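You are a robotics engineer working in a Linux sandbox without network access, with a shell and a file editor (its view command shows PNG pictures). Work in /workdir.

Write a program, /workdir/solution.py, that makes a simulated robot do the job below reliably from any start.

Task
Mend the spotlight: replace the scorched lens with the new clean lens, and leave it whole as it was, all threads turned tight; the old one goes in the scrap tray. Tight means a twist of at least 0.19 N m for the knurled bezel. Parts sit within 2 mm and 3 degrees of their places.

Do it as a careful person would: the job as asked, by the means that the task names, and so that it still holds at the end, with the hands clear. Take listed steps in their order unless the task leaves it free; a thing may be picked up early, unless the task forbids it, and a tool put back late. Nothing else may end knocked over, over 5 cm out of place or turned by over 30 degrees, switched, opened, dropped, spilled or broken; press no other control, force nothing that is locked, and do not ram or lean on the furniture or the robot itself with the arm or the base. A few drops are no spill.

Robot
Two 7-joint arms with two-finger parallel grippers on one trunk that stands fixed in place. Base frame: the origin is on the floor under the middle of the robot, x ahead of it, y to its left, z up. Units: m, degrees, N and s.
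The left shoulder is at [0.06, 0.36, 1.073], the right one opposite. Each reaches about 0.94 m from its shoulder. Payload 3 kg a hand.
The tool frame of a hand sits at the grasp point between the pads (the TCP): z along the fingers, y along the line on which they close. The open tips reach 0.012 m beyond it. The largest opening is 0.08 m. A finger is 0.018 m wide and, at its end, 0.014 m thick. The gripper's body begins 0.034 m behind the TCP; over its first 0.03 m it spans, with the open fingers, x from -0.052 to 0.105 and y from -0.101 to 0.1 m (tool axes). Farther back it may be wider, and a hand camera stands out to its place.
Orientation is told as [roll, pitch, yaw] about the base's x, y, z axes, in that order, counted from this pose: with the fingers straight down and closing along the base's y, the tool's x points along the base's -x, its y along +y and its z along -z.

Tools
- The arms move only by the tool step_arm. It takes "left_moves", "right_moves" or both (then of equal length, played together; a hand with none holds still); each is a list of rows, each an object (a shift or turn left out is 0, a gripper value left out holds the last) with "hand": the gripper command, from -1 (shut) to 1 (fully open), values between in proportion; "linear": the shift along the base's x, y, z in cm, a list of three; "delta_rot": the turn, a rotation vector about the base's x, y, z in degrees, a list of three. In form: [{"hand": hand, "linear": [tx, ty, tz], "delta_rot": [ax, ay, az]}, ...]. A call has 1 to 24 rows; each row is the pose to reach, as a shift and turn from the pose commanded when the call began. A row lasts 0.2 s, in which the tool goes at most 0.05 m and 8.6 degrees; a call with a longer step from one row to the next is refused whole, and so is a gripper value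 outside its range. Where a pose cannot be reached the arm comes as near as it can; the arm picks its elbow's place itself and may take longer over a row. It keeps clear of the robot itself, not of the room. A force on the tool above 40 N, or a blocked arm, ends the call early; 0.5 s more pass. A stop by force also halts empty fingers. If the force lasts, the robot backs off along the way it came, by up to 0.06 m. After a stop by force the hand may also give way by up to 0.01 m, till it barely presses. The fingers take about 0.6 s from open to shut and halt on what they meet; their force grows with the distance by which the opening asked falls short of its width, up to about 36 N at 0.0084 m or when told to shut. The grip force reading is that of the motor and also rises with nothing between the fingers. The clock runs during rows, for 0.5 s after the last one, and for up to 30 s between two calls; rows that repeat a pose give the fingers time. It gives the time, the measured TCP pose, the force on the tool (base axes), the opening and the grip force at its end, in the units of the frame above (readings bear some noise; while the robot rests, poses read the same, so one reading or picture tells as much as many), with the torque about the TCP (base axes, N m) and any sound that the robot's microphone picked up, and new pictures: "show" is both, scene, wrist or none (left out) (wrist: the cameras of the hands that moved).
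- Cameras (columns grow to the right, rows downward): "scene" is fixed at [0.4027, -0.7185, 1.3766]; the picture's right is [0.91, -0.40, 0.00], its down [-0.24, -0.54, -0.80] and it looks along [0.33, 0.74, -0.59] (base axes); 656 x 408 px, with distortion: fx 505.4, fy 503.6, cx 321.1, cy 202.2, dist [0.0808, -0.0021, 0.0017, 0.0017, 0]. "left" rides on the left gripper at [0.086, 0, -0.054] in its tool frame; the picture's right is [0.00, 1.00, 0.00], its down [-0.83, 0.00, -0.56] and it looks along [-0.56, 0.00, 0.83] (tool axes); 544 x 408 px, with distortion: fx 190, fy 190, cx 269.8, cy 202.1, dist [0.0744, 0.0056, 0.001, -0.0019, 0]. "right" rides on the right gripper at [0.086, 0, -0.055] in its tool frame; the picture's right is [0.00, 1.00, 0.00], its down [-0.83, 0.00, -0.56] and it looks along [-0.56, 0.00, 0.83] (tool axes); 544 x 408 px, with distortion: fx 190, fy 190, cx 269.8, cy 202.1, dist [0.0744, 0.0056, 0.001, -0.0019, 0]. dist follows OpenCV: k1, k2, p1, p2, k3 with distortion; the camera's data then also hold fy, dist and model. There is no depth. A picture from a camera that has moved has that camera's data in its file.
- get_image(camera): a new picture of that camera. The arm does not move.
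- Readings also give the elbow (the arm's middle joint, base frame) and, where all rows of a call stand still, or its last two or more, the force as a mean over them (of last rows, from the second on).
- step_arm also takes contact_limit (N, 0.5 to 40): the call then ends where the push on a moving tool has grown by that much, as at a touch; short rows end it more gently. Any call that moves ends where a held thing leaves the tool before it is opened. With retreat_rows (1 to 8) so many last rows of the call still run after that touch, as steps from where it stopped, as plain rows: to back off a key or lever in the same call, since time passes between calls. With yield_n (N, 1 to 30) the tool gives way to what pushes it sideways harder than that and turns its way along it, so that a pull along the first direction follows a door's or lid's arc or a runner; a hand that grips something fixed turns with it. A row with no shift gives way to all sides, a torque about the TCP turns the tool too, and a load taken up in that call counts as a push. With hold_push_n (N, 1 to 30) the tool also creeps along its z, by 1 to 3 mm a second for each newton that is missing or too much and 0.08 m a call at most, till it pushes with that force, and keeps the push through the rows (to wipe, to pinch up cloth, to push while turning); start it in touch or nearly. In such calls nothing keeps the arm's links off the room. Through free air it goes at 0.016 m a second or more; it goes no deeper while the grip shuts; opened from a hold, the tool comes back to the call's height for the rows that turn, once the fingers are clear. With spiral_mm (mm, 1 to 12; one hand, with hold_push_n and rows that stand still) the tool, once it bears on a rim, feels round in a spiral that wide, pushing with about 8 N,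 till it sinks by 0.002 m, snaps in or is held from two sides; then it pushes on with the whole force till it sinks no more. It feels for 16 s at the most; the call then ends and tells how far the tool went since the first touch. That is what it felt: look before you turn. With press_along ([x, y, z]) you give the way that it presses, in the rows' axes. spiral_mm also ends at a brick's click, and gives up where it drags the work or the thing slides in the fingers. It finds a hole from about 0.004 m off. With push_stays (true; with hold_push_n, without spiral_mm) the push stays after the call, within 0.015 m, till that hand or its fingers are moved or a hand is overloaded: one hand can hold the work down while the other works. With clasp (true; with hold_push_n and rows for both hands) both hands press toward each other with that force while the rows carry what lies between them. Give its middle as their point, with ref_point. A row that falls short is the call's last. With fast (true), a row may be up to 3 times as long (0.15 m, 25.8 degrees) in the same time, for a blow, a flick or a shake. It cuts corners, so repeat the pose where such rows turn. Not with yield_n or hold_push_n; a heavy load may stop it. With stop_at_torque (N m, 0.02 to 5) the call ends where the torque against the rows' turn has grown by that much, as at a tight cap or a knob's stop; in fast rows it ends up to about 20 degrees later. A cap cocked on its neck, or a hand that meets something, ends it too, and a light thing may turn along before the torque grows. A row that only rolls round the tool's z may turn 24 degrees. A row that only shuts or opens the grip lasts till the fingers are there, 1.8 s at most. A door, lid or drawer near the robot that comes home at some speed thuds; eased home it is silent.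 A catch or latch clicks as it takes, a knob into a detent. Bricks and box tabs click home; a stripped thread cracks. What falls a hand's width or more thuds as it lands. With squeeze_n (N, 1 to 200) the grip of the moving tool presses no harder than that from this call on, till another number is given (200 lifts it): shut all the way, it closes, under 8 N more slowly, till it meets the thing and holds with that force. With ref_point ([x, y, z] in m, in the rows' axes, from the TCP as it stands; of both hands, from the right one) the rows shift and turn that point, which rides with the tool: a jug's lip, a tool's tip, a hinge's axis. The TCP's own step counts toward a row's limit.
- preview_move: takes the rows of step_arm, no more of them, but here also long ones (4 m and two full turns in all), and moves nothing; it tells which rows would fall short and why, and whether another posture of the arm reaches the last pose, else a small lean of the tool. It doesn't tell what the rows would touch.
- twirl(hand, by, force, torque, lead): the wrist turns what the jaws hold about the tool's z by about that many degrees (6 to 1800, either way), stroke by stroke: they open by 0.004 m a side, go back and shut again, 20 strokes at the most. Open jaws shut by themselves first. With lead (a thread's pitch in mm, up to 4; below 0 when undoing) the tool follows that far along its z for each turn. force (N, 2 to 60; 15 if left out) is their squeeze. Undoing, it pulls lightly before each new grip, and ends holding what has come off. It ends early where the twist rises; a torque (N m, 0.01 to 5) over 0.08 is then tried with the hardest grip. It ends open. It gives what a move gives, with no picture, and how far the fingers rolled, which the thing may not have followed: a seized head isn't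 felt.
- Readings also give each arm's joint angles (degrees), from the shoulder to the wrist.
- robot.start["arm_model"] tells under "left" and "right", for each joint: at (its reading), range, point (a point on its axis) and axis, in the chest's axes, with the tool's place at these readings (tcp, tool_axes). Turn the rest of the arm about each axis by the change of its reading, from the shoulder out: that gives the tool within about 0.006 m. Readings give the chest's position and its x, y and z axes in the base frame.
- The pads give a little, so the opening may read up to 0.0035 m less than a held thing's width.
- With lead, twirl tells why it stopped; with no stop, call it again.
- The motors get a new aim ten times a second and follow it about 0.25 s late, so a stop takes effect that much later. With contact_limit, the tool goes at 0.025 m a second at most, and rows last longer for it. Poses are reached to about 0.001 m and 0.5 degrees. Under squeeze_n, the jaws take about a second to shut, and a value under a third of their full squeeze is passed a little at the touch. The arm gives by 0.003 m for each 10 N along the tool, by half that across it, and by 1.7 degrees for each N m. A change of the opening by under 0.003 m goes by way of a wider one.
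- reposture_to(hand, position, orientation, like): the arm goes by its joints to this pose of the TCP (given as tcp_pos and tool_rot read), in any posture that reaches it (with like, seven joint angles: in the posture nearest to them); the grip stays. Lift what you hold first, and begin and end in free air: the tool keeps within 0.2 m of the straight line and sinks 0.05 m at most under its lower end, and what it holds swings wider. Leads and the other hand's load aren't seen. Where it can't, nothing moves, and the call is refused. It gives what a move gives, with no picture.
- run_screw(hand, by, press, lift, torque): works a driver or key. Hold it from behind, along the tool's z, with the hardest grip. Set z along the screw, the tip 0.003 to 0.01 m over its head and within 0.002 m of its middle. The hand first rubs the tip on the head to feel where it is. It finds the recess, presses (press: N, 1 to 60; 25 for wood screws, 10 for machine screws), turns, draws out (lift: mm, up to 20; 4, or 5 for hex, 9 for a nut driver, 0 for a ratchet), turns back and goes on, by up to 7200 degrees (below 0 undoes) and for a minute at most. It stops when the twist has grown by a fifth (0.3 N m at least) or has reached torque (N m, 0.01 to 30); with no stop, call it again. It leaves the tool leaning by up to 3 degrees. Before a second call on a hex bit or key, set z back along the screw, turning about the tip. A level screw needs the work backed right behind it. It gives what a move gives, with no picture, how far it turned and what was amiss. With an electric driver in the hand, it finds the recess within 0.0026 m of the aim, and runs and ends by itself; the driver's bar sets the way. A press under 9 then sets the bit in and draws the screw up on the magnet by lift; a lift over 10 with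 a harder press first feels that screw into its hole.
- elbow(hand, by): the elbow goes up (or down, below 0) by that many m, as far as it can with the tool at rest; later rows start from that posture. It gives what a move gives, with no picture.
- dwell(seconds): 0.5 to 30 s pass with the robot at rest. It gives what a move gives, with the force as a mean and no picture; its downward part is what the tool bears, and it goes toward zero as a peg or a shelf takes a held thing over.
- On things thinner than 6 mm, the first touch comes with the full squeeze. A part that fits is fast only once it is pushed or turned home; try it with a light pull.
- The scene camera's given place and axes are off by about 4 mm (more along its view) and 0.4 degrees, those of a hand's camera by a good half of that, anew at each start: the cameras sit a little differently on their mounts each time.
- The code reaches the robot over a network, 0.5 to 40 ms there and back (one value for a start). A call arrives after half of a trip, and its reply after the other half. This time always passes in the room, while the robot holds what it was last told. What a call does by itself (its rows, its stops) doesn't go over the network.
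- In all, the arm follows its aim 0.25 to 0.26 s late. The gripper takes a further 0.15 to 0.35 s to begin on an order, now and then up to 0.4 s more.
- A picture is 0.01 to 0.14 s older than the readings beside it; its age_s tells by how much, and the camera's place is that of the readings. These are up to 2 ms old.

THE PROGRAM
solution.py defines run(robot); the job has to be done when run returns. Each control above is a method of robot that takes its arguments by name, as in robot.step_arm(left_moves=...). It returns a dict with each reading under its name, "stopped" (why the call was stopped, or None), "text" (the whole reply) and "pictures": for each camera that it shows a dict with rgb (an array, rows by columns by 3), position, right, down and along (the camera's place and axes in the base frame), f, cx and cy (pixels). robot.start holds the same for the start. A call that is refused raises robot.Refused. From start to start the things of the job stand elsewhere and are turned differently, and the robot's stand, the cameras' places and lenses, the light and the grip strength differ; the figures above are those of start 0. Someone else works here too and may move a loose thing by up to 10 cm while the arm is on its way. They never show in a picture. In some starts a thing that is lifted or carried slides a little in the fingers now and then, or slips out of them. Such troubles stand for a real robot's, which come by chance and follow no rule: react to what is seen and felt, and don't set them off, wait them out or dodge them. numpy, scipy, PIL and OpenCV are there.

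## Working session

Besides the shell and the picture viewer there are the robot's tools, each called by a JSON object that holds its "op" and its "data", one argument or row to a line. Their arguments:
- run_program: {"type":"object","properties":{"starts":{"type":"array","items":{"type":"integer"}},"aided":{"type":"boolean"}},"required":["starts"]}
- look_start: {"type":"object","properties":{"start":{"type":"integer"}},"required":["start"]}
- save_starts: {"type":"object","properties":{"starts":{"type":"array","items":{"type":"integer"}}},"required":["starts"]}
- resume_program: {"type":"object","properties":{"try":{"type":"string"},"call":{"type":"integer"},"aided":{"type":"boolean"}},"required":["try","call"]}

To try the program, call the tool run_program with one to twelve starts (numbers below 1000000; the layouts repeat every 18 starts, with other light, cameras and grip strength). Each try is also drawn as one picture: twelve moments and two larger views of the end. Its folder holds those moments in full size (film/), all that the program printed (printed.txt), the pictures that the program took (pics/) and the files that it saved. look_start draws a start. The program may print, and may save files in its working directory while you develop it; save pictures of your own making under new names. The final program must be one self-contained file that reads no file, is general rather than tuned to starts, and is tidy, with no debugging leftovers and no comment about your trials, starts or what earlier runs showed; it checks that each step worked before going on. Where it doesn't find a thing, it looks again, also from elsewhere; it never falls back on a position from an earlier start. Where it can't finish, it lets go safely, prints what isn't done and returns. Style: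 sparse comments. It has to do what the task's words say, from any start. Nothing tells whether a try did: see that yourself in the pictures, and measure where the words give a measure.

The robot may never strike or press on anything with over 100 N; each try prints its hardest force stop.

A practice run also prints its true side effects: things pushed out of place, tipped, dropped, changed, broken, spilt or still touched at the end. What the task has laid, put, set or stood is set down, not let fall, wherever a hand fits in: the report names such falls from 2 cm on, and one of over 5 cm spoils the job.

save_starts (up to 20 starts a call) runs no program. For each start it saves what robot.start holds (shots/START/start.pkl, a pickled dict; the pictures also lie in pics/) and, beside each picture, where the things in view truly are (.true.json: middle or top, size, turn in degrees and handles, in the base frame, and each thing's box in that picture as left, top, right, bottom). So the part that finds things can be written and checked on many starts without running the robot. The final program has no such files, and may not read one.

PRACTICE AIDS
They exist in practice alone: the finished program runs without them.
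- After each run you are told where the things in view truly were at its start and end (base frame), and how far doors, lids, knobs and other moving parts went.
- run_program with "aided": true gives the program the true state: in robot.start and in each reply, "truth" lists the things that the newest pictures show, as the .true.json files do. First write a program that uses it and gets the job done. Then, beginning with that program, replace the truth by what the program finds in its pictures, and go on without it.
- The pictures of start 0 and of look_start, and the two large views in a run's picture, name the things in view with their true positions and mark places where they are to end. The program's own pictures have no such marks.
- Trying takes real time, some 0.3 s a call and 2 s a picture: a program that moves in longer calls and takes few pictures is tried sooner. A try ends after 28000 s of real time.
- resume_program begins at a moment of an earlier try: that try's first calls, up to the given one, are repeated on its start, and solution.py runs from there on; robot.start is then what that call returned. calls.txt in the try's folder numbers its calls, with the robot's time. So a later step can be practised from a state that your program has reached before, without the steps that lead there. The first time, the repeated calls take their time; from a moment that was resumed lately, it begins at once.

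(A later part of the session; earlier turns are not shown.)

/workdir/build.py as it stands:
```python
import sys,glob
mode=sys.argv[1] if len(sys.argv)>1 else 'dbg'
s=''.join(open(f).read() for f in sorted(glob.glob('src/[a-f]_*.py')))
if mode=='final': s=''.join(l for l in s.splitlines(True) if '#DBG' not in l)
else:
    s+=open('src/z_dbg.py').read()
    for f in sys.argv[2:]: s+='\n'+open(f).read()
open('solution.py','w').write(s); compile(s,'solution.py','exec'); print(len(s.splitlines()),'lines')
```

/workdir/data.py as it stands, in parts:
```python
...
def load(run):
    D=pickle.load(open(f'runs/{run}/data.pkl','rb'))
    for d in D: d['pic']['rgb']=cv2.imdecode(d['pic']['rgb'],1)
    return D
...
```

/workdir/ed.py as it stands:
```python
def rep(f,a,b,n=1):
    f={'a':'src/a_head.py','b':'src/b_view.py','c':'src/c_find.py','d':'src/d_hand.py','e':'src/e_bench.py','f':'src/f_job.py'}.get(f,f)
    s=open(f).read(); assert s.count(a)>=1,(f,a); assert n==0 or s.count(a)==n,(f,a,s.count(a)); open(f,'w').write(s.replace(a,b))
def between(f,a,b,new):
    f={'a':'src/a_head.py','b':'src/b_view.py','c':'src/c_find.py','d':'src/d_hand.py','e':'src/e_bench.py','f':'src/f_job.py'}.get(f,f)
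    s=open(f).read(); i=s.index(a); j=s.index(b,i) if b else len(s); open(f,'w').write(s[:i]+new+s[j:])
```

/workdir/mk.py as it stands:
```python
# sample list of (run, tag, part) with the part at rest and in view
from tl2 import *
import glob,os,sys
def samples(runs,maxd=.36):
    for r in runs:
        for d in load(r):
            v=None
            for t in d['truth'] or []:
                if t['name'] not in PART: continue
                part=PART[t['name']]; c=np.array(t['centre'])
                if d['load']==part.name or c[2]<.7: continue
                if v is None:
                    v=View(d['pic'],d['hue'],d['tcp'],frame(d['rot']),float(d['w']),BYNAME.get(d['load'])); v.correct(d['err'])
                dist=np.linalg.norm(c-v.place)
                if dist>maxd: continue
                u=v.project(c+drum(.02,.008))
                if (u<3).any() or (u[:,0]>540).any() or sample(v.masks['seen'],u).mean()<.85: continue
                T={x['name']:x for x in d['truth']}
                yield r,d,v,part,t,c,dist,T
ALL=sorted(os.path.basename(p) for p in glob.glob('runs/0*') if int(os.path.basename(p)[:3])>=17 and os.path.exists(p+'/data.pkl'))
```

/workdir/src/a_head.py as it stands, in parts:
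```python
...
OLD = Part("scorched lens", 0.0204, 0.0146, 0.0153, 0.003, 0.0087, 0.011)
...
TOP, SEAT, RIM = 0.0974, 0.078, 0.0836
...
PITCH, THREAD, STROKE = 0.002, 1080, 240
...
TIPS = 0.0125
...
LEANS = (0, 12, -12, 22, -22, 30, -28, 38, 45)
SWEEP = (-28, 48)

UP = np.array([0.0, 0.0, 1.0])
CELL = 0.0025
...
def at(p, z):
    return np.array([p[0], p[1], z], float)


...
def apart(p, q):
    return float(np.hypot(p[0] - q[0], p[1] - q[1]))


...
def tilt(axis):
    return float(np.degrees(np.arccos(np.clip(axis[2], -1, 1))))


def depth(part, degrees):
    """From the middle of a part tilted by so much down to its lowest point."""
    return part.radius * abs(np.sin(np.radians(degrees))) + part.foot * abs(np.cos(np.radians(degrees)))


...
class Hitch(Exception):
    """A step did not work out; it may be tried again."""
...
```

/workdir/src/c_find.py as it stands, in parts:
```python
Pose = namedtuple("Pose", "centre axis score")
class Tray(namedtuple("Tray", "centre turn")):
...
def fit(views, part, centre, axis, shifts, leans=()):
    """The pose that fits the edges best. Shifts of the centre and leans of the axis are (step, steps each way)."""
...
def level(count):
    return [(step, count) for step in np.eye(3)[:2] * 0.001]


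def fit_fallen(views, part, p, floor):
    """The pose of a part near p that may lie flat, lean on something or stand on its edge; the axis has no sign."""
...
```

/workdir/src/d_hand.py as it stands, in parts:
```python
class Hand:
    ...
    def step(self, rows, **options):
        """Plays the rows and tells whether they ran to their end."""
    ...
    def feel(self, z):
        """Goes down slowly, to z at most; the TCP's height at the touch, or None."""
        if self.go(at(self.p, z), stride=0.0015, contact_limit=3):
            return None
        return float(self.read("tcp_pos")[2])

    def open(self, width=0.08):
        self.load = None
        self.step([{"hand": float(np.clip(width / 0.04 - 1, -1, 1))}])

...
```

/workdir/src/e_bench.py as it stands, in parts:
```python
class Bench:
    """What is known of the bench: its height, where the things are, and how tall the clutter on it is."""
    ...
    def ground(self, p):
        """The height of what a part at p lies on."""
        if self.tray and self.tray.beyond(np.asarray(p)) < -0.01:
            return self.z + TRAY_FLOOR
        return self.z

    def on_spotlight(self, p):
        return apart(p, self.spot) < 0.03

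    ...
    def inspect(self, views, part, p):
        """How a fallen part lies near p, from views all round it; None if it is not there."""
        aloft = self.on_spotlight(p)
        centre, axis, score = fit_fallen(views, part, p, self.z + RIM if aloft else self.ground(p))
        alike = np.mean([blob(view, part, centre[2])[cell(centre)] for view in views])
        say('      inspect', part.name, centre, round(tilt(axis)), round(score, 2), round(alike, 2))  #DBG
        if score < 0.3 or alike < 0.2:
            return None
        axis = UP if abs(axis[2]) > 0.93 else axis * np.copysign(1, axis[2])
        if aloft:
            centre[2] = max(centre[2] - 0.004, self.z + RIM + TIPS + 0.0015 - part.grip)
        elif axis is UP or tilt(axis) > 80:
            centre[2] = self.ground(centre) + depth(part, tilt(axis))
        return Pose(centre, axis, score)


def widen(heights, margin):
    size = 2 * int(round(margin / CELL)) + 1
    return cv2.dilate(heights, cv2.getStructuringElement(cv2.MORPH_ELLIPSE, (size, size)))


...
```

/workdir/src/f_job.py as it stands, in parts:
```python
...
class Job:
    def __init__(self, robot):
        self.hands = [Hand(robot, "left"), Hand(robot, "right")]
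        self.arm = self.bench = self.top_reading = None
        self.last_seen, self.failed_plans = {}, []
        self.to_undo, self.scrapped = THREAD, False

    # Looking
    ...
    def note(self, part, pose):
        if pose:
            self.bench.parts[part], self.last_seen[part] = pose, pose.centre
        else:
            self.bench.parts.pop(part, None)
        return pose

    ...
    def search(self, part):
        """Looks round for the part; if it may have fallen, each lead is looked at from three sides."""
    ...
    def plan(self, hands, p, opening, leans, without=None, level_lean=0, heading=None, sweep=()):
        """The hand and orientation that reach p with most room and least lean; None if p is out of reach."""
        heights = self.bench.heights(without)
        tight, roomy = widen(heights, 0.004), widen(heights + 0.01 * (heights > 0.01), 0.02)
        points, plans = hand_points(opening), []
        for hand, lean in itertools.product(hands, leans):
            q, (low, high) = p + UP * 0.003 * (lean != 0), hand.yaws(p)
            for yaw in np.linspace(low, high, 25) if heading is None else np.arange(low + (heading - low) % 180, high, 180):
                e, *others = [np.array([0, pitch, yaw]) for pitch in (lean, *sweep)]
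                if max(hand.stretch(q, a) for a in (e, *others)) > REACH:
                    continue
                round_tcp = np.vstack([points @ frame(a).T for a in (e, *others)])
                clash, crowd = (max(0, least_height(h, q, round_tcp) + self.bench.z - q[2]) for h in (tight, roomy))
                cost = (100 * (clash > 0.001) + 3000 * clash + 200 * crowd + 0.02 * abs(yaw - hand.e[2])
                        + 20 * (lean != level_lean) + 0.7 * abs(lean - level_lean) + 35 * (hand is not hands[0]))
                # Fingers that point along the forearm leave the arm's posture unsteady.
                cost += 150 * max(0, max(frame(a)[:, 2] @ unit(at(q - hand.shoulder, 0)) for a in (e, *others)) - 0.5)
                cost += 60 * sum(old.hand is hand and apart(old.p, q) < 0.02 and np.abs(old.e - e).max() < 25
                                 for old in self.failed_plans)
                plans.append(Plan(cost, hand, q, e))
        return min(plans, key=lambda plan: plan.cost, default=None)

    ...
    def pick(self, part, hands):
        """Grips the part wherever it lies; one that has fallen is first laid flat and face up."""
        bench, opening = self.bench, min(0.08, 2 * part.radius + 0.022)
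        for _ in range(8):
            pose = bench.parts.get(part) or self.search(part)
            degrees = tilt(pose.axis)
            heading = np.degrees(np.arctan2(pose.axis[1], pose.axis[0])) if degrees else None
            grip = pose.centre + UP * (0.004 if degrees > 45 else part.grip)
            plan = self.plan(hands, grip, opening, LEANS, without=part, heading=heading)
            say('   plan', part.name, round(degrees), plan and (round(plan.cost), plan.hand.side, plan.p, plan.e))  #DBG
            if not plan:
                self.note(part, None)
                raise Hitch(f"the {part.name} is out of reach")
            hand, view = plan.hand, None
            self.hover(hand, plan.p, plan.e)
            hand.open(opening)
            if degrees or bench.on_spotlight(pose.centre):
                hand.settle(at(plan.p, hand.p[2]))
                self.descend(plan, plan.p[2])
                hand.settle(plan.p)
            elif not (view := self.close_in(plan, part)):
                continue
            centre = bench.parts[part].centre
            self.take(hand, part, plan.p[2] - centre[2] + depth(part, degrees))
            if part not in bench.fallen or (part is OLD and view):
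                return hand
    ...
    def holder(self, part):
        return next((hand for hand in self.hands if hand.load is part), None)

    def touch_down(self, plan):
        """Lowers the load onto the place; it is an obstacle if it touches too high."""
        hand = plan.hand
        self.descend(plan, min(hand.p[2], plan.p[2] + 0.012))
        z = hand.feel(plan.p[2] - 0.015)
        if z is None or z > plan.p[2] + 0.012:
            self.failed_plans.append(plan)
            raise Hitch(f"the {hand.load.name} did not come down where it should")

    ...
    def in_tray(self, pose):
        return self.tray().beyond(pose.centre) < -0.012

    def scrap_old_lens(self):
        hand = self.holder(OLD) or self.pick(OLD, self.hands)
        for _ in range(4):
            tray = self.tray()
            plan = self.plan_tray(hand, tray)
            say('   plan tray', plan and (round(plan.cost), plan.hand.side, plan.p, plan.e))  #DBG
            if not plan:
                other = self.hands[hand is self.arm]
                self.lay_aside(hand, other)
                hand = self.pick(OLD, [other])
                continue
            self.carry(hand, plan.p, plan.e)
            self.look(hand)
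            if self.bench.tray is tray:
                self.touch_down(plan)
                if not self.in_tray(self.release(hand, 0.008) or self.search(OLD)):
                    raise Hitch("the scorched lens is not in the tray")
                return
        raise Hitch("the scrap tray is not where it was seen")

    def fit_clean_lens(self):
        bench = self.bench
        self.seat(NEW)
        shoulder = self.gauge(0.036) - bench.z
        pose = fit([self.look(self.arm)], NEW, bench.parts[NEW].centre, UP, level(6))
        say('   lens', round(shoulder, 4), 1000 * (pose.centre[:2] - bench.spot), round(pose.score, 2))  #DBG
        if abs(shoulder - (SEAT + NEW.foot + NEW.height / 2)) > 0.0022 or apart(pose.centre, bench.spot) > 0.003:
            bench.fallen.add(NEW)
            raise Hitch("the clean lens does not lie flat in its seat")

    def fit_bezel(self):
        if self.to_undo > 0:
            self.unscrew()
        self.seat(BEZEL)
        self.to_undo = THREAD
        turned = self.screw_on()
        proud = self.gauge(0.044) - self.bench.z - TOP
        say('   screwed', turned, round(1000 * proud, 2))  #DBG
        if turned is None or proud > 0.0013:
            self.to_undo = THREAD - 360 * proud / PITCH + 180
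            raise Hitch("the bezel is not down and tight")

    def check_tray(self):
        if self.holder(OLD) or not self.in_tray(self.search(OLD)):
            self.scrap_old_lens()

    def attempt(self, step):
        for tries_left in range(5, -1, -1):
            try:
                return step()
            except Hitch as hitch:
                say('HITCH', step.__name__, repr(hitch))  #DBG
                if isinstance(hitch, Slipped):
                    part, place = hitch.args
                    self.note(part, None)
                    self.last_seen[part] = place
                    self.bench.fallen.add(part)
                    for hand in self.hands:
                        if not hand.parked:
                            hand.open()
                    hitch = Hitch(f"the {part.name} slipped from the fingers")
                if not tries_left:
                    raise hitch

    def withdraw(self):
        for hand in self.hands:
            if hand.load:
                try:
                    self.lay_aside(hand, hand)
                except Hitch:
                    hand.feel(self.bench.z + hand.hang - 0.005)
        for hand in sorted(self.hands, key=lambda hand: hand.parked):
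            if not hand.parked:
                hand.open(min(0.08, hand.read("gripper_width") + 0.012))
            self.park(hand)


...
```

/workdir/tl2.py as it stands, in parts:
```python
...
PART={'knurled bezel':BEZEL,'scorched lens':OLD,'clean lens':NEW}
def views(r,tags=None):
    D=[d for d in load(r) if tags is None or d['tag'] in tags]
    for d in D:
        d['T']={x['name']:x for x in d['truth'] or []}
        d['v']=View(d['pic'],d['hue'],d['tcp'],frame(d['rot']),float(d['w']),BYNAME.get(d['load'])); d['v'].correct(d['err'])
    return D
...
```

```bash
cd /workdir
cat > t19.py <<'EOF'
from mk import *
import sys
for r in [x for x in ALL if x[:3] in('020','021','022')][int(sys.argv[1])::2]:
    D=load(r); last=None
    for k in range(len(D)-2):
        tri=D[k:k+3]; z=[d['tcp'][2] for d in tri]
        if not(abs(z[0]-.93)<.003 and abs(z[1]-.93)<.003 and abs(z[2]-.96)<.003): continue
        V=[d['v'] for d in views(r,[d['tag'] for d in tri])]
        T={t['name']:t for d in tri for t in d['truth']}; bench=Bench(.74,np.zeros(2))
        if 'scrap tray' in T: bench.tray=Tray(np.array(T['scrap tray']['centre'][:2]),np.radians(T['scrap tray']['yaw']))
        for t in T.values():
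            if t['name'] not in PART: continue
            c=np.array(t['centre']); part=PART[t['name']]; tl=min(t['tilt'],180-t['tilt'])
            if apart(c,tri[0]['tcp'])>(.05 if t['tilt']==0 and c[0]<.85 else .15) or c[2]<.7 or c[2]>.8 or tl>80: continue
            g=fit_fallen(V,part,c+[.004,-.003,0],bench.ground(c))
            f=fit(V,part._replace(inner=0),at(g.centre,bench.ground(g.centre)+part.foot),UP,level(6))
            print(r[-2:],tri[0]['tag'],tri[0]['cam'][0],part.name[:5],'tilt',tl,'z %.0f'%(1000*(c[2]-bench.ground(c)-part.foot)),'-> %.0f'%min(tilt(g.axis),180-tilt(g.axis)),'free %.2f flat %.2f ratio %.2f'%(g.score,f.score,f.score/g.score),'err',(1000*(g.centre-c)).round(),(1000*(f.centre-c)).round())
EOF
(OMP_NUM_THREADS=1 python t19.py 0 > tmp/o0.txt & OMP_NUM_THREADS=1 python t19.py 1 > tmp/o1.txt; wait) 2>&1 | tail; cat tmp/o0.txt tmp/o1.txt | awk '{print $16, $0}' | sort -n | cut -d' ' -f2- | awk 'NR<=32 || $6>2 || $8>2'; cat tmp/o?.txt | wc -l
```

```text
62 169 r scorc tilt 0 z 24 -> 27 free 0.38 flat 0.18 ratio 0.48 err [-4. -0. -5.] [ -7.   0. -24.]
46 75 r bezel tilt 39 z 16 -> 39 free 0.50 flat 0.34 ratio 0.67 err [-0. -1.  0.] [  2.  -0. -16.]
61 335 l bezel tilt 0 z 1 -> 9 free 0.54 flat 0.45 ratio 0.84 err [-1. -0.  2.] [-1. -1. -1.]
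46 143 r scorc tilt 7 z 2 -> 12 free 0.51 flat 0.43 ratio 0.85 err [-1. -0.  4.] [-1. -0. -2.]
46 196 r scorc tilt 7 z 2 -> 15 free 0.32 flat 0.28 ratio 0.86 err [-1. -1.  4.] [-1.  0. -2.]
63 241 r clean tilt 0 z 0 -> 8 free 0.73 flat 0.63 ratio 0.86 err [-0.  0.  1.] [-0. -0. -0.]
65 241 l scorc tilt 0 z 0 -> 12 free 0.60 flat 0.52 ratio 0.86 err [-2. -1.  2.] [-1.  0. -0.]
64 104 r bezel tilt 0 z 1 -> 8 free 0.58 flat 0.52 ratio 0.89 err [-0.  1.  3.] [-0.  0. -1.]
61 191 l bezel tilt 0 z 1 -> 12 free 0.55 flat 0.50 ratio 0.90 err [-2. -0.  6.] [-1. -0. -1.]
64 186 r scorc tilt 0 z 0 -> 23 free 0.63 flat 0.57 ratio 0.90 err [1. 0. 5.] [ 0. -0. -0.]
54 111 r bezel tilt 0 z 1 -> 13 free 0.57 flat 0.52 ratio 0.91 err [-2.  1.  4.] [-1.  0. -1.]
64 141 r bezel tilt 0 z 1 -> 7 free 0.61 flat 0.56 ratio 0.92 err [-0.  2.  3.] [-0.  1. -1.]
64 88 r bezel tilt 0 z 1 -> 4 free 0.60 flat 0.55 ratio 0.92 err [-1. -1.  3.] [-0. -0. -1.]
48 193 l clean tilt 0 z 0 -> 6 free 0.75 flat 0.70 ratio 0.93 err [0. 1. 5.] [ 0.  0. -0.]
61 151 l bezel tilt 0 z 1 -> 6 free 0.56 flat 0.52 ratio 0.93 err [-1. -0.  4.] [-0. -1. -1.]
62 88 r bezel tilt 0 z 1 -> 12 free 0.59 flat 0.55 ratio 0.93 err [-1.  0.  3.] [-0.  0. -1.]
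63 74 r bezel tilt 0 z 1 -> 9 free 0.58 flat 0.55 ratio 0.93 err [-1.  2.  2.] [-0.  0. -1.]
44 92 r scorc tilt 0 z 0 -> 7 free 0.50 flat 0.47 ratio 0.94 err [-0.  1.  3.] [ 1.  1. -0.]
47 107 l scorc tilt 0 z 0 -> 5 free 0.49 flat 0.46 ratio 0.94 err [0. 1. 0.] [ 0.  1. -0.]
54 154 r bezel tilt 0 z 1 -> 10 free 0.57 flat 0.54 ratio 0.94 err [-2.  1.  2.] [-1.  0. -1.]
60 114 r bezel tilt 0 z 1 -> 9 free 0.59 flat 0.55 ratio 0.94 err [-1.  1.  3.] [-0.  0. -1.]
60 149 r bezel tilt 0 z 1 -> 8 free 0.61 flat 0.57 ratio 0.94 err [-1.  2.  2.] [-1.  1. -1.]
60 320 r scorc tilt 0 z 0 -> 18 free 0.47 flat 0.44 ratio 0.94 err [-0.  1.  1.] [-1. -0. -0.]
61 300 l bezel tilt 0 z 1 -> 3 free 0.46 flat 0.44 ratio 0.95 err [-2. -2.  2.] [-1. -2. -1.]
61 389 l scorc tilt 0 z 0 -> 2 free 0.51 flat 0.48 ratio 0.95 err [-1.  0.  4.] [-1. -0. -0.]
62 124 r bezel tilt 0 z 1 -> 9 free 0.59 flat 0.56 ratio 0.95 err [-1.  2.  0.] [ 0.  0. -1.]
65 161 l bezel tilt 0 z 1 -> 8 free 0.57 flat 0.54 ratio 0.95 err [-1. -0.  3.] [-0. -0. -1.]
44 165 r clean tilt 0 z 0 -> 3 free 0.71 flat 0.68 ratio 0.96 err [-0.  1.  4.] [-1.  1. -0.]
47 137 l scorc tilt 0 z 0 -> 5 free 0.51 flat 0.49 ratio 0.96 err [-0.  0.  0.] [ 0.  0. -0.]
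48 170 l clean tilt 0 z 0 -> 4 free 0.73 flat 0.71 ratio 0.96 err [-0.  0.  4.] [-0.  0. -0.]
63 110 r bezel tilt 0 z 1 -> 4 free 0.58 flat 0.56 ratio 0.96 err [-0.  0.  2.] [ 0.  0. -1.]
63 177 r scorc tilt 0 z 0 -> 6 free 0.52 flat 0.50 ratio 0.96 err [ 1.  1. -0.] [ 1.  0. -0.]
50
```

```bash
cd /workdir && sed -i 's/ or c\[2\]>.8 or tl>80: continue/ or c[2]>.8 or tl<80: continue/' t19.py && (OMP_NUM_THREADS=1 python t19.py 0 > tmp/o0.txt & OMP_NUM_THREADS=1 python t19.py 1 > tmp/o1.txt; wait) 2>&1 | tail; cat tmp/o?.txt
cat > tmp/e3.py <<'EOF'
import sys; sys.path.insert(0,'.')
from ed import *
between('e','''        axis = UP if abs(axis[2]) > 0.93''','def widen(','''        flat = fit(views, part._replace(inner=0), at(centre, self.ground(centre) + part.foot), UP, level(6))
        if flat.score > 0.78 * score and not aloft:
            return flat
        axis = UP if abs(axis[2]) > 0.93 else axis * np.copysign(1, axis[2])
        lowest = self.z + RIM + TIPS + 0.0015 - part.grip if aloft else self.ground(centre) + depth(part, tilt(axis))
        return Pose(at(centre, max(centre[2] - 0.004, lowest)), axis, score)


''')
rep('f','''        bench, opening = self.bench, min(0.08, 2 * part.radius + 0.022)
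        for _ in range(8):
''','''        bench = self.bench
        for _ in range(8):
''')
rep('f','''            plan = self.plan(hands, grip, opening, LEANS, without=part, heading=heading)
''','''            for opening in 2 * part.radius + np.array([0.022, 0.008]):
                plan = self.plan(hands, grip, opening, LEANS, without=part, heading=heading)
                if plan and plan.cost < CLASH:
                    break
''')
rep('f','cost = (100 * (clash > 0.001)','cost = (CLASH * (clash > 0.001)')
rep('a','SWEEP = (-28, 48)\n','SWEEP = (-28, 48)\nCLASH = 100\n')
rep('f','''            if degrees or bench.on_spotlight(pose.centre):
''','''            if pose.centre[2] > bench.ground(pose.centre) + part.foot + 0.001:
''')
rep('f','''        z = hand.feel(plan.p[2] - 0.015)
''','''        z = hand.feel(self.bench.z + 0.005)
''')
rep('f','''        hand = self.holder(OLD) or self.pick(OLD, self.hands)
        for _ in range(4):
''','''        if not self.holder(OLD) and self.in_tray(self.bench.parts.get(OLD) or self.search(OLD)):
            return
        hand = self.holder(OLD) or self.pick(OLD, self.hands)
        for _ in range(4):
''')
between('f','    def check_tray(','    def withdraw(','''    def check_tray(self):
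        self.note(OLD, None)
        self.scrap_old_lens()

    def attempt(self, step):
        patience = 15
        while True:
            try:
                return step()
            except Slipped as slip:
                say('HITCH', step.__name__, 'slip', slip.args[0].name, slip.args[1])  #DBG
                part, place = slip.args
                self.note(part, None)
                self.last_seen[part] = place
                self.bench.fallen.add(part)
                for hand in self.hands:
                    if not hand.parked:
                        hand.open()
                patience, reason = patience - 1, f"the {part.name} keeps slipping from the fingers"
            except Hitch as hitch:
                say('HITCH', step.__name__, repr(hitch))  #DBG
                patience, reason = patience - 3, str(hitch)
            if patience < 0:
                raise Hitch(reason)

''')
rep('f',"        self.to_undo, self.scrapped = THREAD, False\n","        self.to_undo = THREAD\n")
rep('f',"        self.arm = self.bench = self.top_reading = None\n","        self.arm = self.bench = None\n")
EOF
python tmp/e3.py; grep -n "top_reading\|scrapped" src/*.py
```

```text
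54 84 r bezel tilt 90 z 18 -> 88 free 0.37 flat 0.16 ratio 0.42 err [ 1. -0.  0.] [ -0.   3. -18.]
54 229 r clean tilt 90 z 12 -> 89 free 0.50 flat 0.33 ratio 0.67 err [ 1. -0. -0.] [  4.  -1. -12.]
54 326 r scorc tilt 90 z 12 -> 89 free 0.36 flat 0.28 ratio 0.80 err [ 1. -0.  1.] [  3.  -2. -12.]
61 120 l bezel tilt 90 z 18 -> 89 free 0.38 flat 0.19 ratio 0.50 err [-1. -1.  2.] [  1.   0. -18.]
61 271 l clean tilt 90 z 12 -> 89 free 0.54 flat 0.26 ratio 0.49 err [-1. -0.  1.] [ -1.  -6. -12.]
61 361 l scorc tilt 90 z 12 -> 89 free 0.38 flat 0.27 ratio 0.71 err [ 0. -0.  2.] [  1.  -2. -12.]
45 71 r bezel tilt 90 z 16 -> 90 free 0.34 flat 0.12 ratio 0.34 err [-0. -0.  1.] [  2.   0. -16.]
49 202 l clean tilt 90 z 12 -> 88 free 0.51 flat 0.31 ratio 0.60 err [ 1. -1.  2.] [  3.  -4. -12.]
60 84 r bezel tilt 90 z 18 -> 90 free 0.38 flat 0.20 ratio 0.54 err [-0.  0.  1.] [  0.   1. -18.]
60 200 r clean tilt 90 z 12 -> 89 free 0.53 flat 0.34 ratio 0.64 err [-0. -0.  1.] [  2.  -0. -12.]
60 291 r scorc tilt 90 z 12 -> 87 free 0.38 flat 0.25 ratio 0.65 err [-0. -1.  2.] [  1.  -1. -12.]
```

```bash
cd /workdir && python - <<'EOF'
from ed import *
rep('e','        if flat.score > 0.78 * score and not aloft:\n','        if flat.score > 0.78 * score and abs(axis[2]) > 0.7 and not aloft:\n')
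EOF
python build.py dbg x_inject.py
```

```text
1227 lines
```

{"op": "run_program", "data": {
  "starts": [66,67,68,69],
  "aided": true
}}

```text
start 66: the program ran to its end; ended at 343 s after 228 calls; force stops 0; side effects: none; picture: runs/024_start66/film.png
truly, at the start (base frame, m): clean lens middle [0.803, 0.22, 0.749], turned -17.0 degrees; knurled bezel middle [0.765, 0.09, 0.825], turned -90.0 degrees; scorched lens middle [0.765, 0.09, 0.827], turned -90.0 degrees; scrap top [0.651, -0.044, 0.744], turned -81.0 degrees; yellow plug middle [0.629, -0.202, 0.746], turned -90.0 degrees; blue plug middle [0.673, -0.214, 0.746], turned -90.0 degrees; scrap tray middle [0.651, -0.044, 0.752], turned -81.0 degrees; red plug middle [0.585, -0.259, 0.746], turned -90.0 degrees; green plug middle [0.717, -0.252, 0.746], turned -90.0 degrees; glow paint jar middle [0.67, 0.48, 0.767], turned -90.0 degrees; red tape gun middle [0.734, 0.356, 0.769], turned 2.0 degrees
truly, at the end (base frame, m): clean lens middle [0.796, 0.198, 0.749], turned -17.0 degrees; knurled bezel middle [0.662, 0.153, 0.753], turned 34.0 degrees; scorched lens middle [0.681, -0.022, 0.753], turned -76.0 degrees; scrap top [0.651, -0.044, 0.744], turned -81.0 degrees; red plug middle [0.585, -0.259, 0.746], turned -90.0 degrees; yellow plug middle [0.629, -0.202, 0.746], turned -90.0 degrees
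truly, parts that move: wall kit carton right wall turns from 90 (shut) to 0 (open) degrees: 2 at the start, 2 to 2 on the way, 2 at the end; wall kit carton right bottom flap turns from 90 (shut) to 0 (open) degrees: -0 at the start, -0 to -0 on the way, -0 at the end; wall kit carton back wall turns from 90 (shut) to 0 (open) degrees: 178 at the start, 178 to 178 on the way, 178 at the end; wall kit carton right top flap turns from 90 (shut) to 0 (open) degrees: -0 at the start, -0 to -0 on the way, -0 at the end
Stopped: the left hand met something on its way down. Not done: put the clean lens in; screw the bezel on tight; see that the scorched lens is still in the tray.

start 67: the program ran to its end; ended at 312 s after 195 calls; force stops 0; side effects: none; picture: runs/024_start67/film.png
truly, at the start (base frame, m): clean lens middle [0.754, 0.23, 0.749], turned 88.0 degrees; knurled bezel middle [0.815, 0.09, 0.825], turned -90.0 degrees; scorched lens middle [0.815, 0.09, 0.827], turned -90.0 degrees; scrap top [0.723, -0.058, 0.744], turned -84.0 degrees; glow paint jar middle [0.72, 0.48, 0.767], turned -90.0 degrees; yellow plug middle [0.679, -0.202, 0.746], turned -90.0 degrees; red plug middle [0.635, -0.259, 0.746], turned -90.0 degrees; blue plug middle [0.723, -0.214, 0.746], turned -90.0 degrees; red tape gun middle [0.784, 0.356, 0.769], turned 2.0 degrees; scrap tray middle [0.723, -0.058, 0.752], turned -84.0 degrees; green plug middle [0.767, -0.252, 0.746], turned -90.0 degrees; cobweb pack middle [0.82, 0.48, 0.758], turned -2.0 degrees; wall kit carton right bottom flap middle [0.68, 0.62, 0.744], turned to -0.0 degrees (shut 90.0, open 0.0)
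truly, at the end (base frame, m): 
truly, parts that move: wall kit carton right bottom flap turns from 90 (shut) to 0 (open) degrees: -0 at the start, -0 to -0 on the way, -0 at the end; wall kit carton right wall turns from 90 (shut) to 0 (open) degrees: 2 at the start, 2 to 2 on the way, 2 at the end; wall kit carton back bottom flap turns from 90 (shut) to 0 (open) degrees: 0 at the start, 0 to 0 on the way, 0 at the end; wall kit carton back wall turns from 90 (shut) to 0 (open) degrees: 178 at the start, 178 to 178 on the way, 178 at the end; wall kit carton right top flap turns from 90 (shut) to 0 (open) degrees: -0 at the start, -0 to -0 on the way, -0 at the end
Stopped: the right arm fell short. Not done: take the bezel off; put the scorched lens in the scrap tray; put the clean lens in; screw the bezel on tight; see that the scorched lens is still in the tray.

start 68: the program ran to its end; ended at 221 s after 147 calls; force stops 0; side effects: none; picture: runs/024_start68/film.png
truly, at the start (base frame, m): clean lens middle [0.676, 0.088, 0.749], turned 172.0 degrees; knurled bezel middle [0.765, -0.01, 0.825], turned -90.0 degrees; scorched lens middle [0.765, -0.01, 0.827], turned -90.0 degrees; scrap top [0.635, -0.12, 0.744], turned -51.0 degrees; yellow plug middle [0.629, -0.302, 0.746], turned -90.0 degrees; red plug middle [0.585, -0.359, 0.746], turned -90.0 degrees; blue plug middle [0.673, -0.314, 0.746], turned -90.0 degrees; scrap tray middle [0.635, -0.12, 0.752], turned -51.0 degrees; green plug middle [0.717, -0.352, 0.746], turned -90.0 degrees; glow paint jar middle [0.67, 0.38, 0.767], turned -90.0 degrees; red tape gun middle [0.734, 0.256, 0.769], turned 2.0 degrees; cobweb pack middle [0.77, 0.38, 0.758], turned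 -2.0 degrees
truly, at the end (base frame, m): clean lens middle [0.676, 0.088, 0.749], turned 172.0 degrees; knurled bezel middle [0.766, -0.075, 0.77], turned -89.0 degrees; scorched lens middle [0.765, -0.009, 0.827], turned -88.0 degrees; scrap top [0.635, -0.12, 0.744], turned -51.0 degrees; red plug middle [0.585, -0.359, 0.746], turned -90.0 degrees; wall kit carton back bottom flap middle [0.626, 0.55, 0.751], turned to 0.0 degrees (shut 90.0, open 0.0); wall kit carton right bottom flap middle [0.63, 0.52, 0.744], turned to -0.0 degrees (shut 90.0, open 0.0); glow paint jar middle [0.67, 0.38, 0.767], turned -90.0 degrees; yellow plug middle [0.629, -0.302, 0.746], turned -90.0 degrees; blue plug middle [0.673, -0.314, 0.746], turned -90.0 degrees; wall kit carton right wall middle [0.715, 0.52, 0.744], turned to 2.0 degrees (shut 90.0, open 0.0); wall kit carton back wall middle [0.715, 0.55, 0.751], turned to 178.0 degrees (shut 90.0, open 0.0); green plug middle [0.717, -0.352, 0.746], turned -90.0 degrees
truly, parts that move: wall kit carton right bottom flap turns from 90 (shut) to 0 (open) degrees: -0 at the start, -0 to -0 on the way, -0 at the end; wall kit carton right wall turns from 90 (shut) to 0 (open) degrees: 2 at the start, 2 to 2 on the way, 2 at the end; wall kit carton back bottom flap turns from 90 (shut) to 0 (open) degrees: 0 at the start, 0 to 0 on the way, 0 at the end; wall kit carton back wall turns from 90 (shut) to 0 (open) degrees: 178 at the start, 178 to 178 on the way, 178 at the end
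Stopped: the right hand met something on its way down. Not done: take the bezel off; put the scorched lens in the scrap tray; put the clean lens in; screw the bezel on tight; see that the scorched lens is still in the tray.

start 69: the program ran to its end; ended at 254 s after 154 calls; force stops 0; side effects: none; picture: runs/024_start69/film.png
truly, at the start (base frame, m): clean lens middle [0.78, 0.11, 0.749], turned -83.0 degrees; knurled bezel middle [0.765, -0.01, 0.825], turned -90.0 degrees; scorched lens middle [0.765, -0.01, 0.827], turned -90.0 degrees; scrap top [0.816, -0.16, 0.744], turned -102.0 degrees; yellow plug middle [0.629, -0.302, 0.746], turned -90.0 degrees; red plug middle [0.585, -0.359, 0.746], turned -90.0 degrees; blue plug middle [0.673, -0.314, 0.746], turned -90.0 degrees; green plug middle [0.717, -0.352, 0.746], turned -90.0 degrees; red tape gun middle [0.734, 0.256, 0.769], turned 2.0 degrees; glow paint jar middle [0.67, 0.38, 0.767], turned -90.0 degrees
truly, at the end (base frame, m): 
truly, parts that move: wall kit carton right bottom flap turns from 90 (shut) to 0 (open) degrees: -0 at the start, -0 to -0 on the way, -0 at the end; wall kit carton right wall turns from 90 (shut) to 0 (open) degrees: 2 at the start, 2 to 2 on the way, 2 at the end; wall kit carton back bottom flap turns from 90 (shut) to 0 (open) degrees: 0 at the start, 0 to 0 on the way, 0 at the end; wall kit carton back wall turns from 90 (shut) to 0 (open) degrees: 178 at the start, 178 to 178 on the way, 178 at the end; wall kit carton front bottom flap turns from 90 (shut) to 0 (open) degrees: 0 at the start, 0 to 0 on the way, 0 at the end
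Stopped: the right hand met something on its way down. Not done: take the bezel off; put the scorched lens in the scrap tray; put the clean lens in; screw the bezel on tight; see that the scorched lens is still in the tray.
```

```bash
cd /workdir; cat > lg.sh <<'EOF'
#!/bin/bash
# compact log: lg.sh run
grep -v "cand\|truth\|calibrated\|spotlight \[\|== find" runs/$1/log.txt | sed -E 's/array\(//g; s/np\.str_//g; s/ +/ /g; s/(aside.*\]) \[[-0-9, ]+\]$/\1/; s/Part\(name=([^,]*),[^)]*\)/\1/' | cut -c1-${2:-150}
EOF
chmod +x lg.sh; for s in 66 67 68 69; do echo "=== $s"; ./lg.sh 024_start$s; done
```

```text
=== 66
[23 32.9] == take the bezel off
[65 92.4] aside bezel 1 [0.65 0.1275 0.7562] [ 0. 0. 18.5057]
[65 92.4] INJECT plan {'bezel': [('way'), 'seat'], 'scorched lens': [('trayrim')], 'clean lens': [('way'), 'rim']}
[67 95.5] HEARD ['heard: thud']
[68 96.4] INJECT bezel way [0.6717 0.12 0.8689]
[68 96.4] HITCH remove_bezel slip bezel [0.6717 0.12 0.8689]
[72 101.1] leads bezel [([0.6726, 0.1198, 0.7534]), 1.75), ([0.9423, 0.2896, 0.7676]), 1.26)]
[78 112.2] inspect bezel [0.6716 0.1194 0.7538] 5 0.58 0.62
[78 112.2] plan bezel 0 (39, 'left', [0.6726, 0.1195, 0.7592]), [ 0., -12., 0.]))
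[92 135.6] right it bezel ()
[92 135.6] aside bezel 0 [0.6625 0.1525 0.7622] [ 0. -12. 1.0105]
[102 148.5] leads bezel [([ 0.8056, -0.298 , 0.7681]), 1.04)]
[108 158.7] inspect bezel [0.6602 0.1525 0.7546] 4 0.58 0.62
[108 158.7] plan bezel 0 (4, 'left', [0.661 , 0.1524, 0.7562]), [0., 0., 0.]))
[119 180.3] aside bezel 0 [0.6625 0.1525 0.7562] [0. 0. 1.0105]
[126 188.9] == put the scorched lens in the scrap tray
[126 188.9] plan scorched lens 0 (2, 'left', [0.7648, 0.0898, 0.8374]), [ 0. , 0. , -0.9599]))
[137 200.3] plan tray (5, 'left', [ 0.6525, -0.045 , 0.7634]), [ 0. , 0. , -4.3457]))
[140 204.9] INJECT scorched lens trayrim [ 0.687 -0.0029 0.8179]
[140 204.9] HITCH scrap_old_lens slip scorched lens [ 0.687 -0.0029 0.8179]
[144 209.1] leads scorched lens [([ 0.6842, -0.0225, 0.7509]), 2.3), ([ 0.8363, -0.1191, 0.7638]), 1.11), ([ 0.7964, -0.1186, 0.7639]), 1.2), ([ 0.799
[150 221.6] inspect scorched lens [ 0.6798 -0.022 0.7571] 18 0.59 0.57
[150 221.6] == put the clean lens in
[150 221.6] plan clean lens 0 (251, 'left', [0.8041, 0.2218, 0.7594]), [ 0., 0., -180.]))
[164 244.2] INJECT clean lens way [0.7951 0.1982 0.8706]
[164 244.2] HITCH fit_clean_lens slip clean lens [0.7951 0.1982 0.8706]
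[168 251.3] leads clean lens [([0.7979, 0.1968, 0.748 ]), 2.62)]
[174 261.3] inspect clean lens [0.796 0.1978 0.7499] 9 0.76 0.91
[174 261.3] plan clean lens 0 (242, 'left', [0.7964, 0.198 , 0.7594]), [ 0., 0., -180.]))
[184 275.9] HITCH fit_clean_lens Hitch('the left hand met something on its way down')
[184 275.9] plan clean lens 0 (246, 'left', [0.7958, 0.1976, 0.7594]), [0., 0., 0.]))
[195 293.1] HITCH fit_clean_lens Hitch('the left hand met something on its way down')
[195 293.1] plan clean lens 0 (302, 'left', [0.7961, 0.1979, 0.7594]), [0., 0., 0.]))
[204 304.7] HITCH fit_clean_lens Hitch('the left hand met something on its way down')
[204 304.7] plan clean lens 0 (306, 'left', [0.796 , 0.198 , 0.7594]), [ 0., 0., -180.]))
[214 321.1] HITCH fit_clean_lens Hitch('the left hand met something on its way down')
[214 321.1] plan clean lens 0 (333, 'left', [0.7959, 0.1976, 0.7624]), [ 0., -28., 0.]))
[225 337.8] HITCH fit_clean_lens Hitch('the left hand met something on its way down')
=== 67
[23 33.9] == take the bezel off
[81 115.1] aside bezel 0 [0.6975 0.0675 0.7563] [ 0. 0. 45.3384]
[81 115.1] INJECT plan {'bezel': [('edge'), 'seat'], 'scorched lens': [('trayrim')], 'clean lens': [('flip'), 'rim']}
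[81 115.1] aside bezel 11 [0.655 0.1275 0.7563] [ 0. 0. -91.3601]
[93 139.2] INJECT bezel edge [0.5971 0.1057 0.85 ]
[93 139.2] HITCH remove_bezel slip bezel [0.5971 0.1057 0.85 ]
[97 145.2] leads bezel [([0.6509, 0.1187, 0.7742]), 1.38), ([0.9565, 0.278 , 0.7716]), 1.08)]
[103 156.5] inspect bezel [0.6538 0.1182 0.7713] 90 0.39 0.68
[103 156.5] plan bezel 90 (2, 'left', [0.6538, 0.1182, 0.7724]), [ 0. , 0. , -91.7058]))
[112 172.8] right it bezel (90,)
[112 172.8] aside bezel 1 [0.6625 0.1525 0.7724] [ 0. 0. -99.0206]
[127 199.4] leads bezel [([ 1.0259, -0.1796, 0.7711]), 0.91), ([0.6623, 0.1451, 0.7493]), 1.69)]
[133 210.6] inspect bezel [0.6576 0.1463 0.758 ] 9 0.57 0.53
[133 210.6] plan bezel 0 (0, 'left', [0.6583, 0.1462, 0.7563]), [ 0., 0., -180.]))
[144 230.2] leads bezel [([0.6577, 0.2221, 0.756 ]), 1.76), ([ 1.0094, -0.2258, 0.7766]), 0.92)]
[150 241.7] inspect bezel [0.6559 0.2231 0.7545] 9 0.57 0.55
[150 241.7] plan bezel 0 (87, 'left', [0.6574, 0.2236, 0.7593]), [ 0., 45., -180.]))
[158 256.5] HITCH remove_bezel Hitch('the left arm fell short')
[158 256.5] plan bezel 0 (98, 'right', [0.6583, 0.2236, 0.7593]), [ 0., 45., 180.]))
[176 285.4] right it bezel ()
[176 285.4] aside bezel 0 [0.6975 0.1125 0.7623] [ 0. 45. 166.5334]
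[186 300.2] HITCH remove_bezel Hitch('the right arm fell short')
[188 301.9] HITCH remove_bezel Hitch('the right arm fell short')
[190 303.8] HITCH remove_bezel Hitch('the right arm fell short')
[192 305.6] HITCH remove_bezel Hitch('the right arm fell short')
=== 68
[23 34.2] == take the bezel off
[79 109.8] aside bezel 3 [ 0.7875 -0.1275 0.7562] [ 0. 0. 67.7255]
[79 109.8] INJECT plan {'bezel': [('back'), 'seat'], 'scorched lens': [('way')], 'clean lens': [('flip'), 'rim']}
[82 113.2] INJECT bezel back [ 0.759 -0.0102 0.8695]
[82 113.2] HITCH remove_bezel slip bezel [ 0.759 -0.0102 0.8695]
[86 120.5] leads bezel [([ 0.7679, -0.1382, 0.7705]), 1.4), ([ 0.8069, -0.2386, 0.7686]), 1.12)]
[92 131.9] inspect bezel [ 0.7668 -0.1388 0.7703] 90 0.43 0.69
[92 131.9] plan bezel 90 (229, 'right', [ 0.7668, -0.1388, 0.7753]), [ 0. , 12. , 182.2664]))
[99 144.8] right it bezel (90,)
[99 144.8] aside bezel 4 [0.6175 0.0175 0.7783] [ 0. 12. 134.1079]
[100 148.1] HITCH remove_bezel slip bezel [ 0.6997 -0.0686 0.8597]
[104 155.2] leads bezel [([ 0.7683, -0.0744, 0.7678]), 1.45), ([ 0.9317, -0.2281, 0.7673]), 1.09), ([ 0.791 , -0.2776, 0.7727]), 1.13)]
[110 167.1] inspect bezel [ 0.7661 -0.0746 0.7701] 90 0.36 0.64
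[110 167.1] plan bezel 90 (348, 'right', [ 0.7661, -0.0746, 0.7722]), [ 0. , 0. , 180.1023]))
[118 177.9] HITCH remove_bezel Hitch('the right hand met something on its way down')
[118 177.9] plan bezel 90 (352, 'right', [ 0.7661, -0.0746, 0.7722]), [0. , 0. , 0.1023]))
[124 188.0] HITCH remove_bezel Hitch('the right hand met something on its way down')
[124 188.0] plan bezel 90 (387, 'right', [ 0.7661, -0.0746, 0.7752]), [ 0. , -28. , 0.1023]))
[131 196.0] HITCH remove_bezel Hitch('the right hand met something on its way down')
[131 196.0] plan bezel 90 (392, 'right', [ 0.7661, -0.0746, 0.7752]), [ 0. , 30. , 180.1023]))
[137 206.9] HITCH remove_bezel Hitch('the right hand met something on its way down')
[137 206.9] plan bezel 90 (408, 'right', [ 0.7661, -0.0746, 0.7722]), [ 0. , 0. , 180.1023]))
[143 213.3] HITCH remove_bezel Hitch('the right hand met something on its way down')
=== 69
[23 34.6] == take the bezel off
[63 99.0] aside bezel 0 [ 0.695 -0.1075 0.7564] [ 0. 0. 191.6815]
[63 99.0] INJECT plan {'bezel': [('edge'), 'seat'], 'scorched lens': [('way')], 'clean lens': [('edge'), 'rim']}
[63 99.0] aside bezel 9 [0.6275 0.025 0.7564] [ 0. 0. 134.1488]
[75 123.2] INJECT bezel edge [0.5705 0.001 0.85 ]
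[75 123.2] HITCH remove_bezel slip bezel [0.5705 0.001 0.85 ]
[79 129.5] leads bezel [([0.6185, 0.0283, 0.7752]), 1.36)]
[85 139.7] inspect bezel [0.6216 0.031 0.7707] 89 0.41 0.68
[85 139.7] plan bezel 89 (1, 'right', [0.6216, 0.031 , 0.7725]), [ 0. , 0. , 134.1405]))
[93 155.7] right it bezel (90,)
[93 155.7] aside bezel 2 [0.6275 0.025 0.7725] [ 0. 0. 134.1488]
[108 183.1] leads bezel [([0.9767, 0.094 , 0.7702]), 1.16), ([0.6329, 0.0277, 0.7523]), 1.82)]
[114 193.9] inspect bezel [0.6281 0.0277 0.7557] 8 0.59 0.6
[114 193.9] plan bezel 0 (4, 'right', [0.6284, 0.0266, 0.7564]), [0., 0., 0.]))
[132 221.4] right it bezel (180, 90)
[132 221.4] aside bezel 5 [ 0.62 -0.0875 0.7564] [ 0. 0. -44.0561]
[135 227.5] HITCH remove_bezel Hitch('the right hand met something on its way down')
[135 227.5] aside bezel 0 [ 0.645 -0.0175 0.7564] [ 0. 0. -39.6566]
[138 232.2] HITCH remove_bezel Hitch('the right hand met something on its way down')
[138 232.2] aside bezel 0 [0.6525 0.0325 0.7564] [ 0. 0. -36.4821]
[141 235.7] HITCH remove_bezel Hitch('the right hand met something on its way down')
[141 235.7] aside bezel 0 [0.6825 0.0775 0.7564] [ 0. 0. -34.9043]
[144 239.2] HITCH remove_bezel Hitch('the right hand met something on its way down')
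[144 239.2] aside bezel 0 [0.665 0.0575 0.7564] [ 0. 0. -35.3955]
[147 242.4] HITCH remove_bezel Hitch('the right hand met something on its way down')
[147 242.4] aside bezel 0 [0.6475 0.0075 0.7564] [ 0. 0. -37.9771]
```

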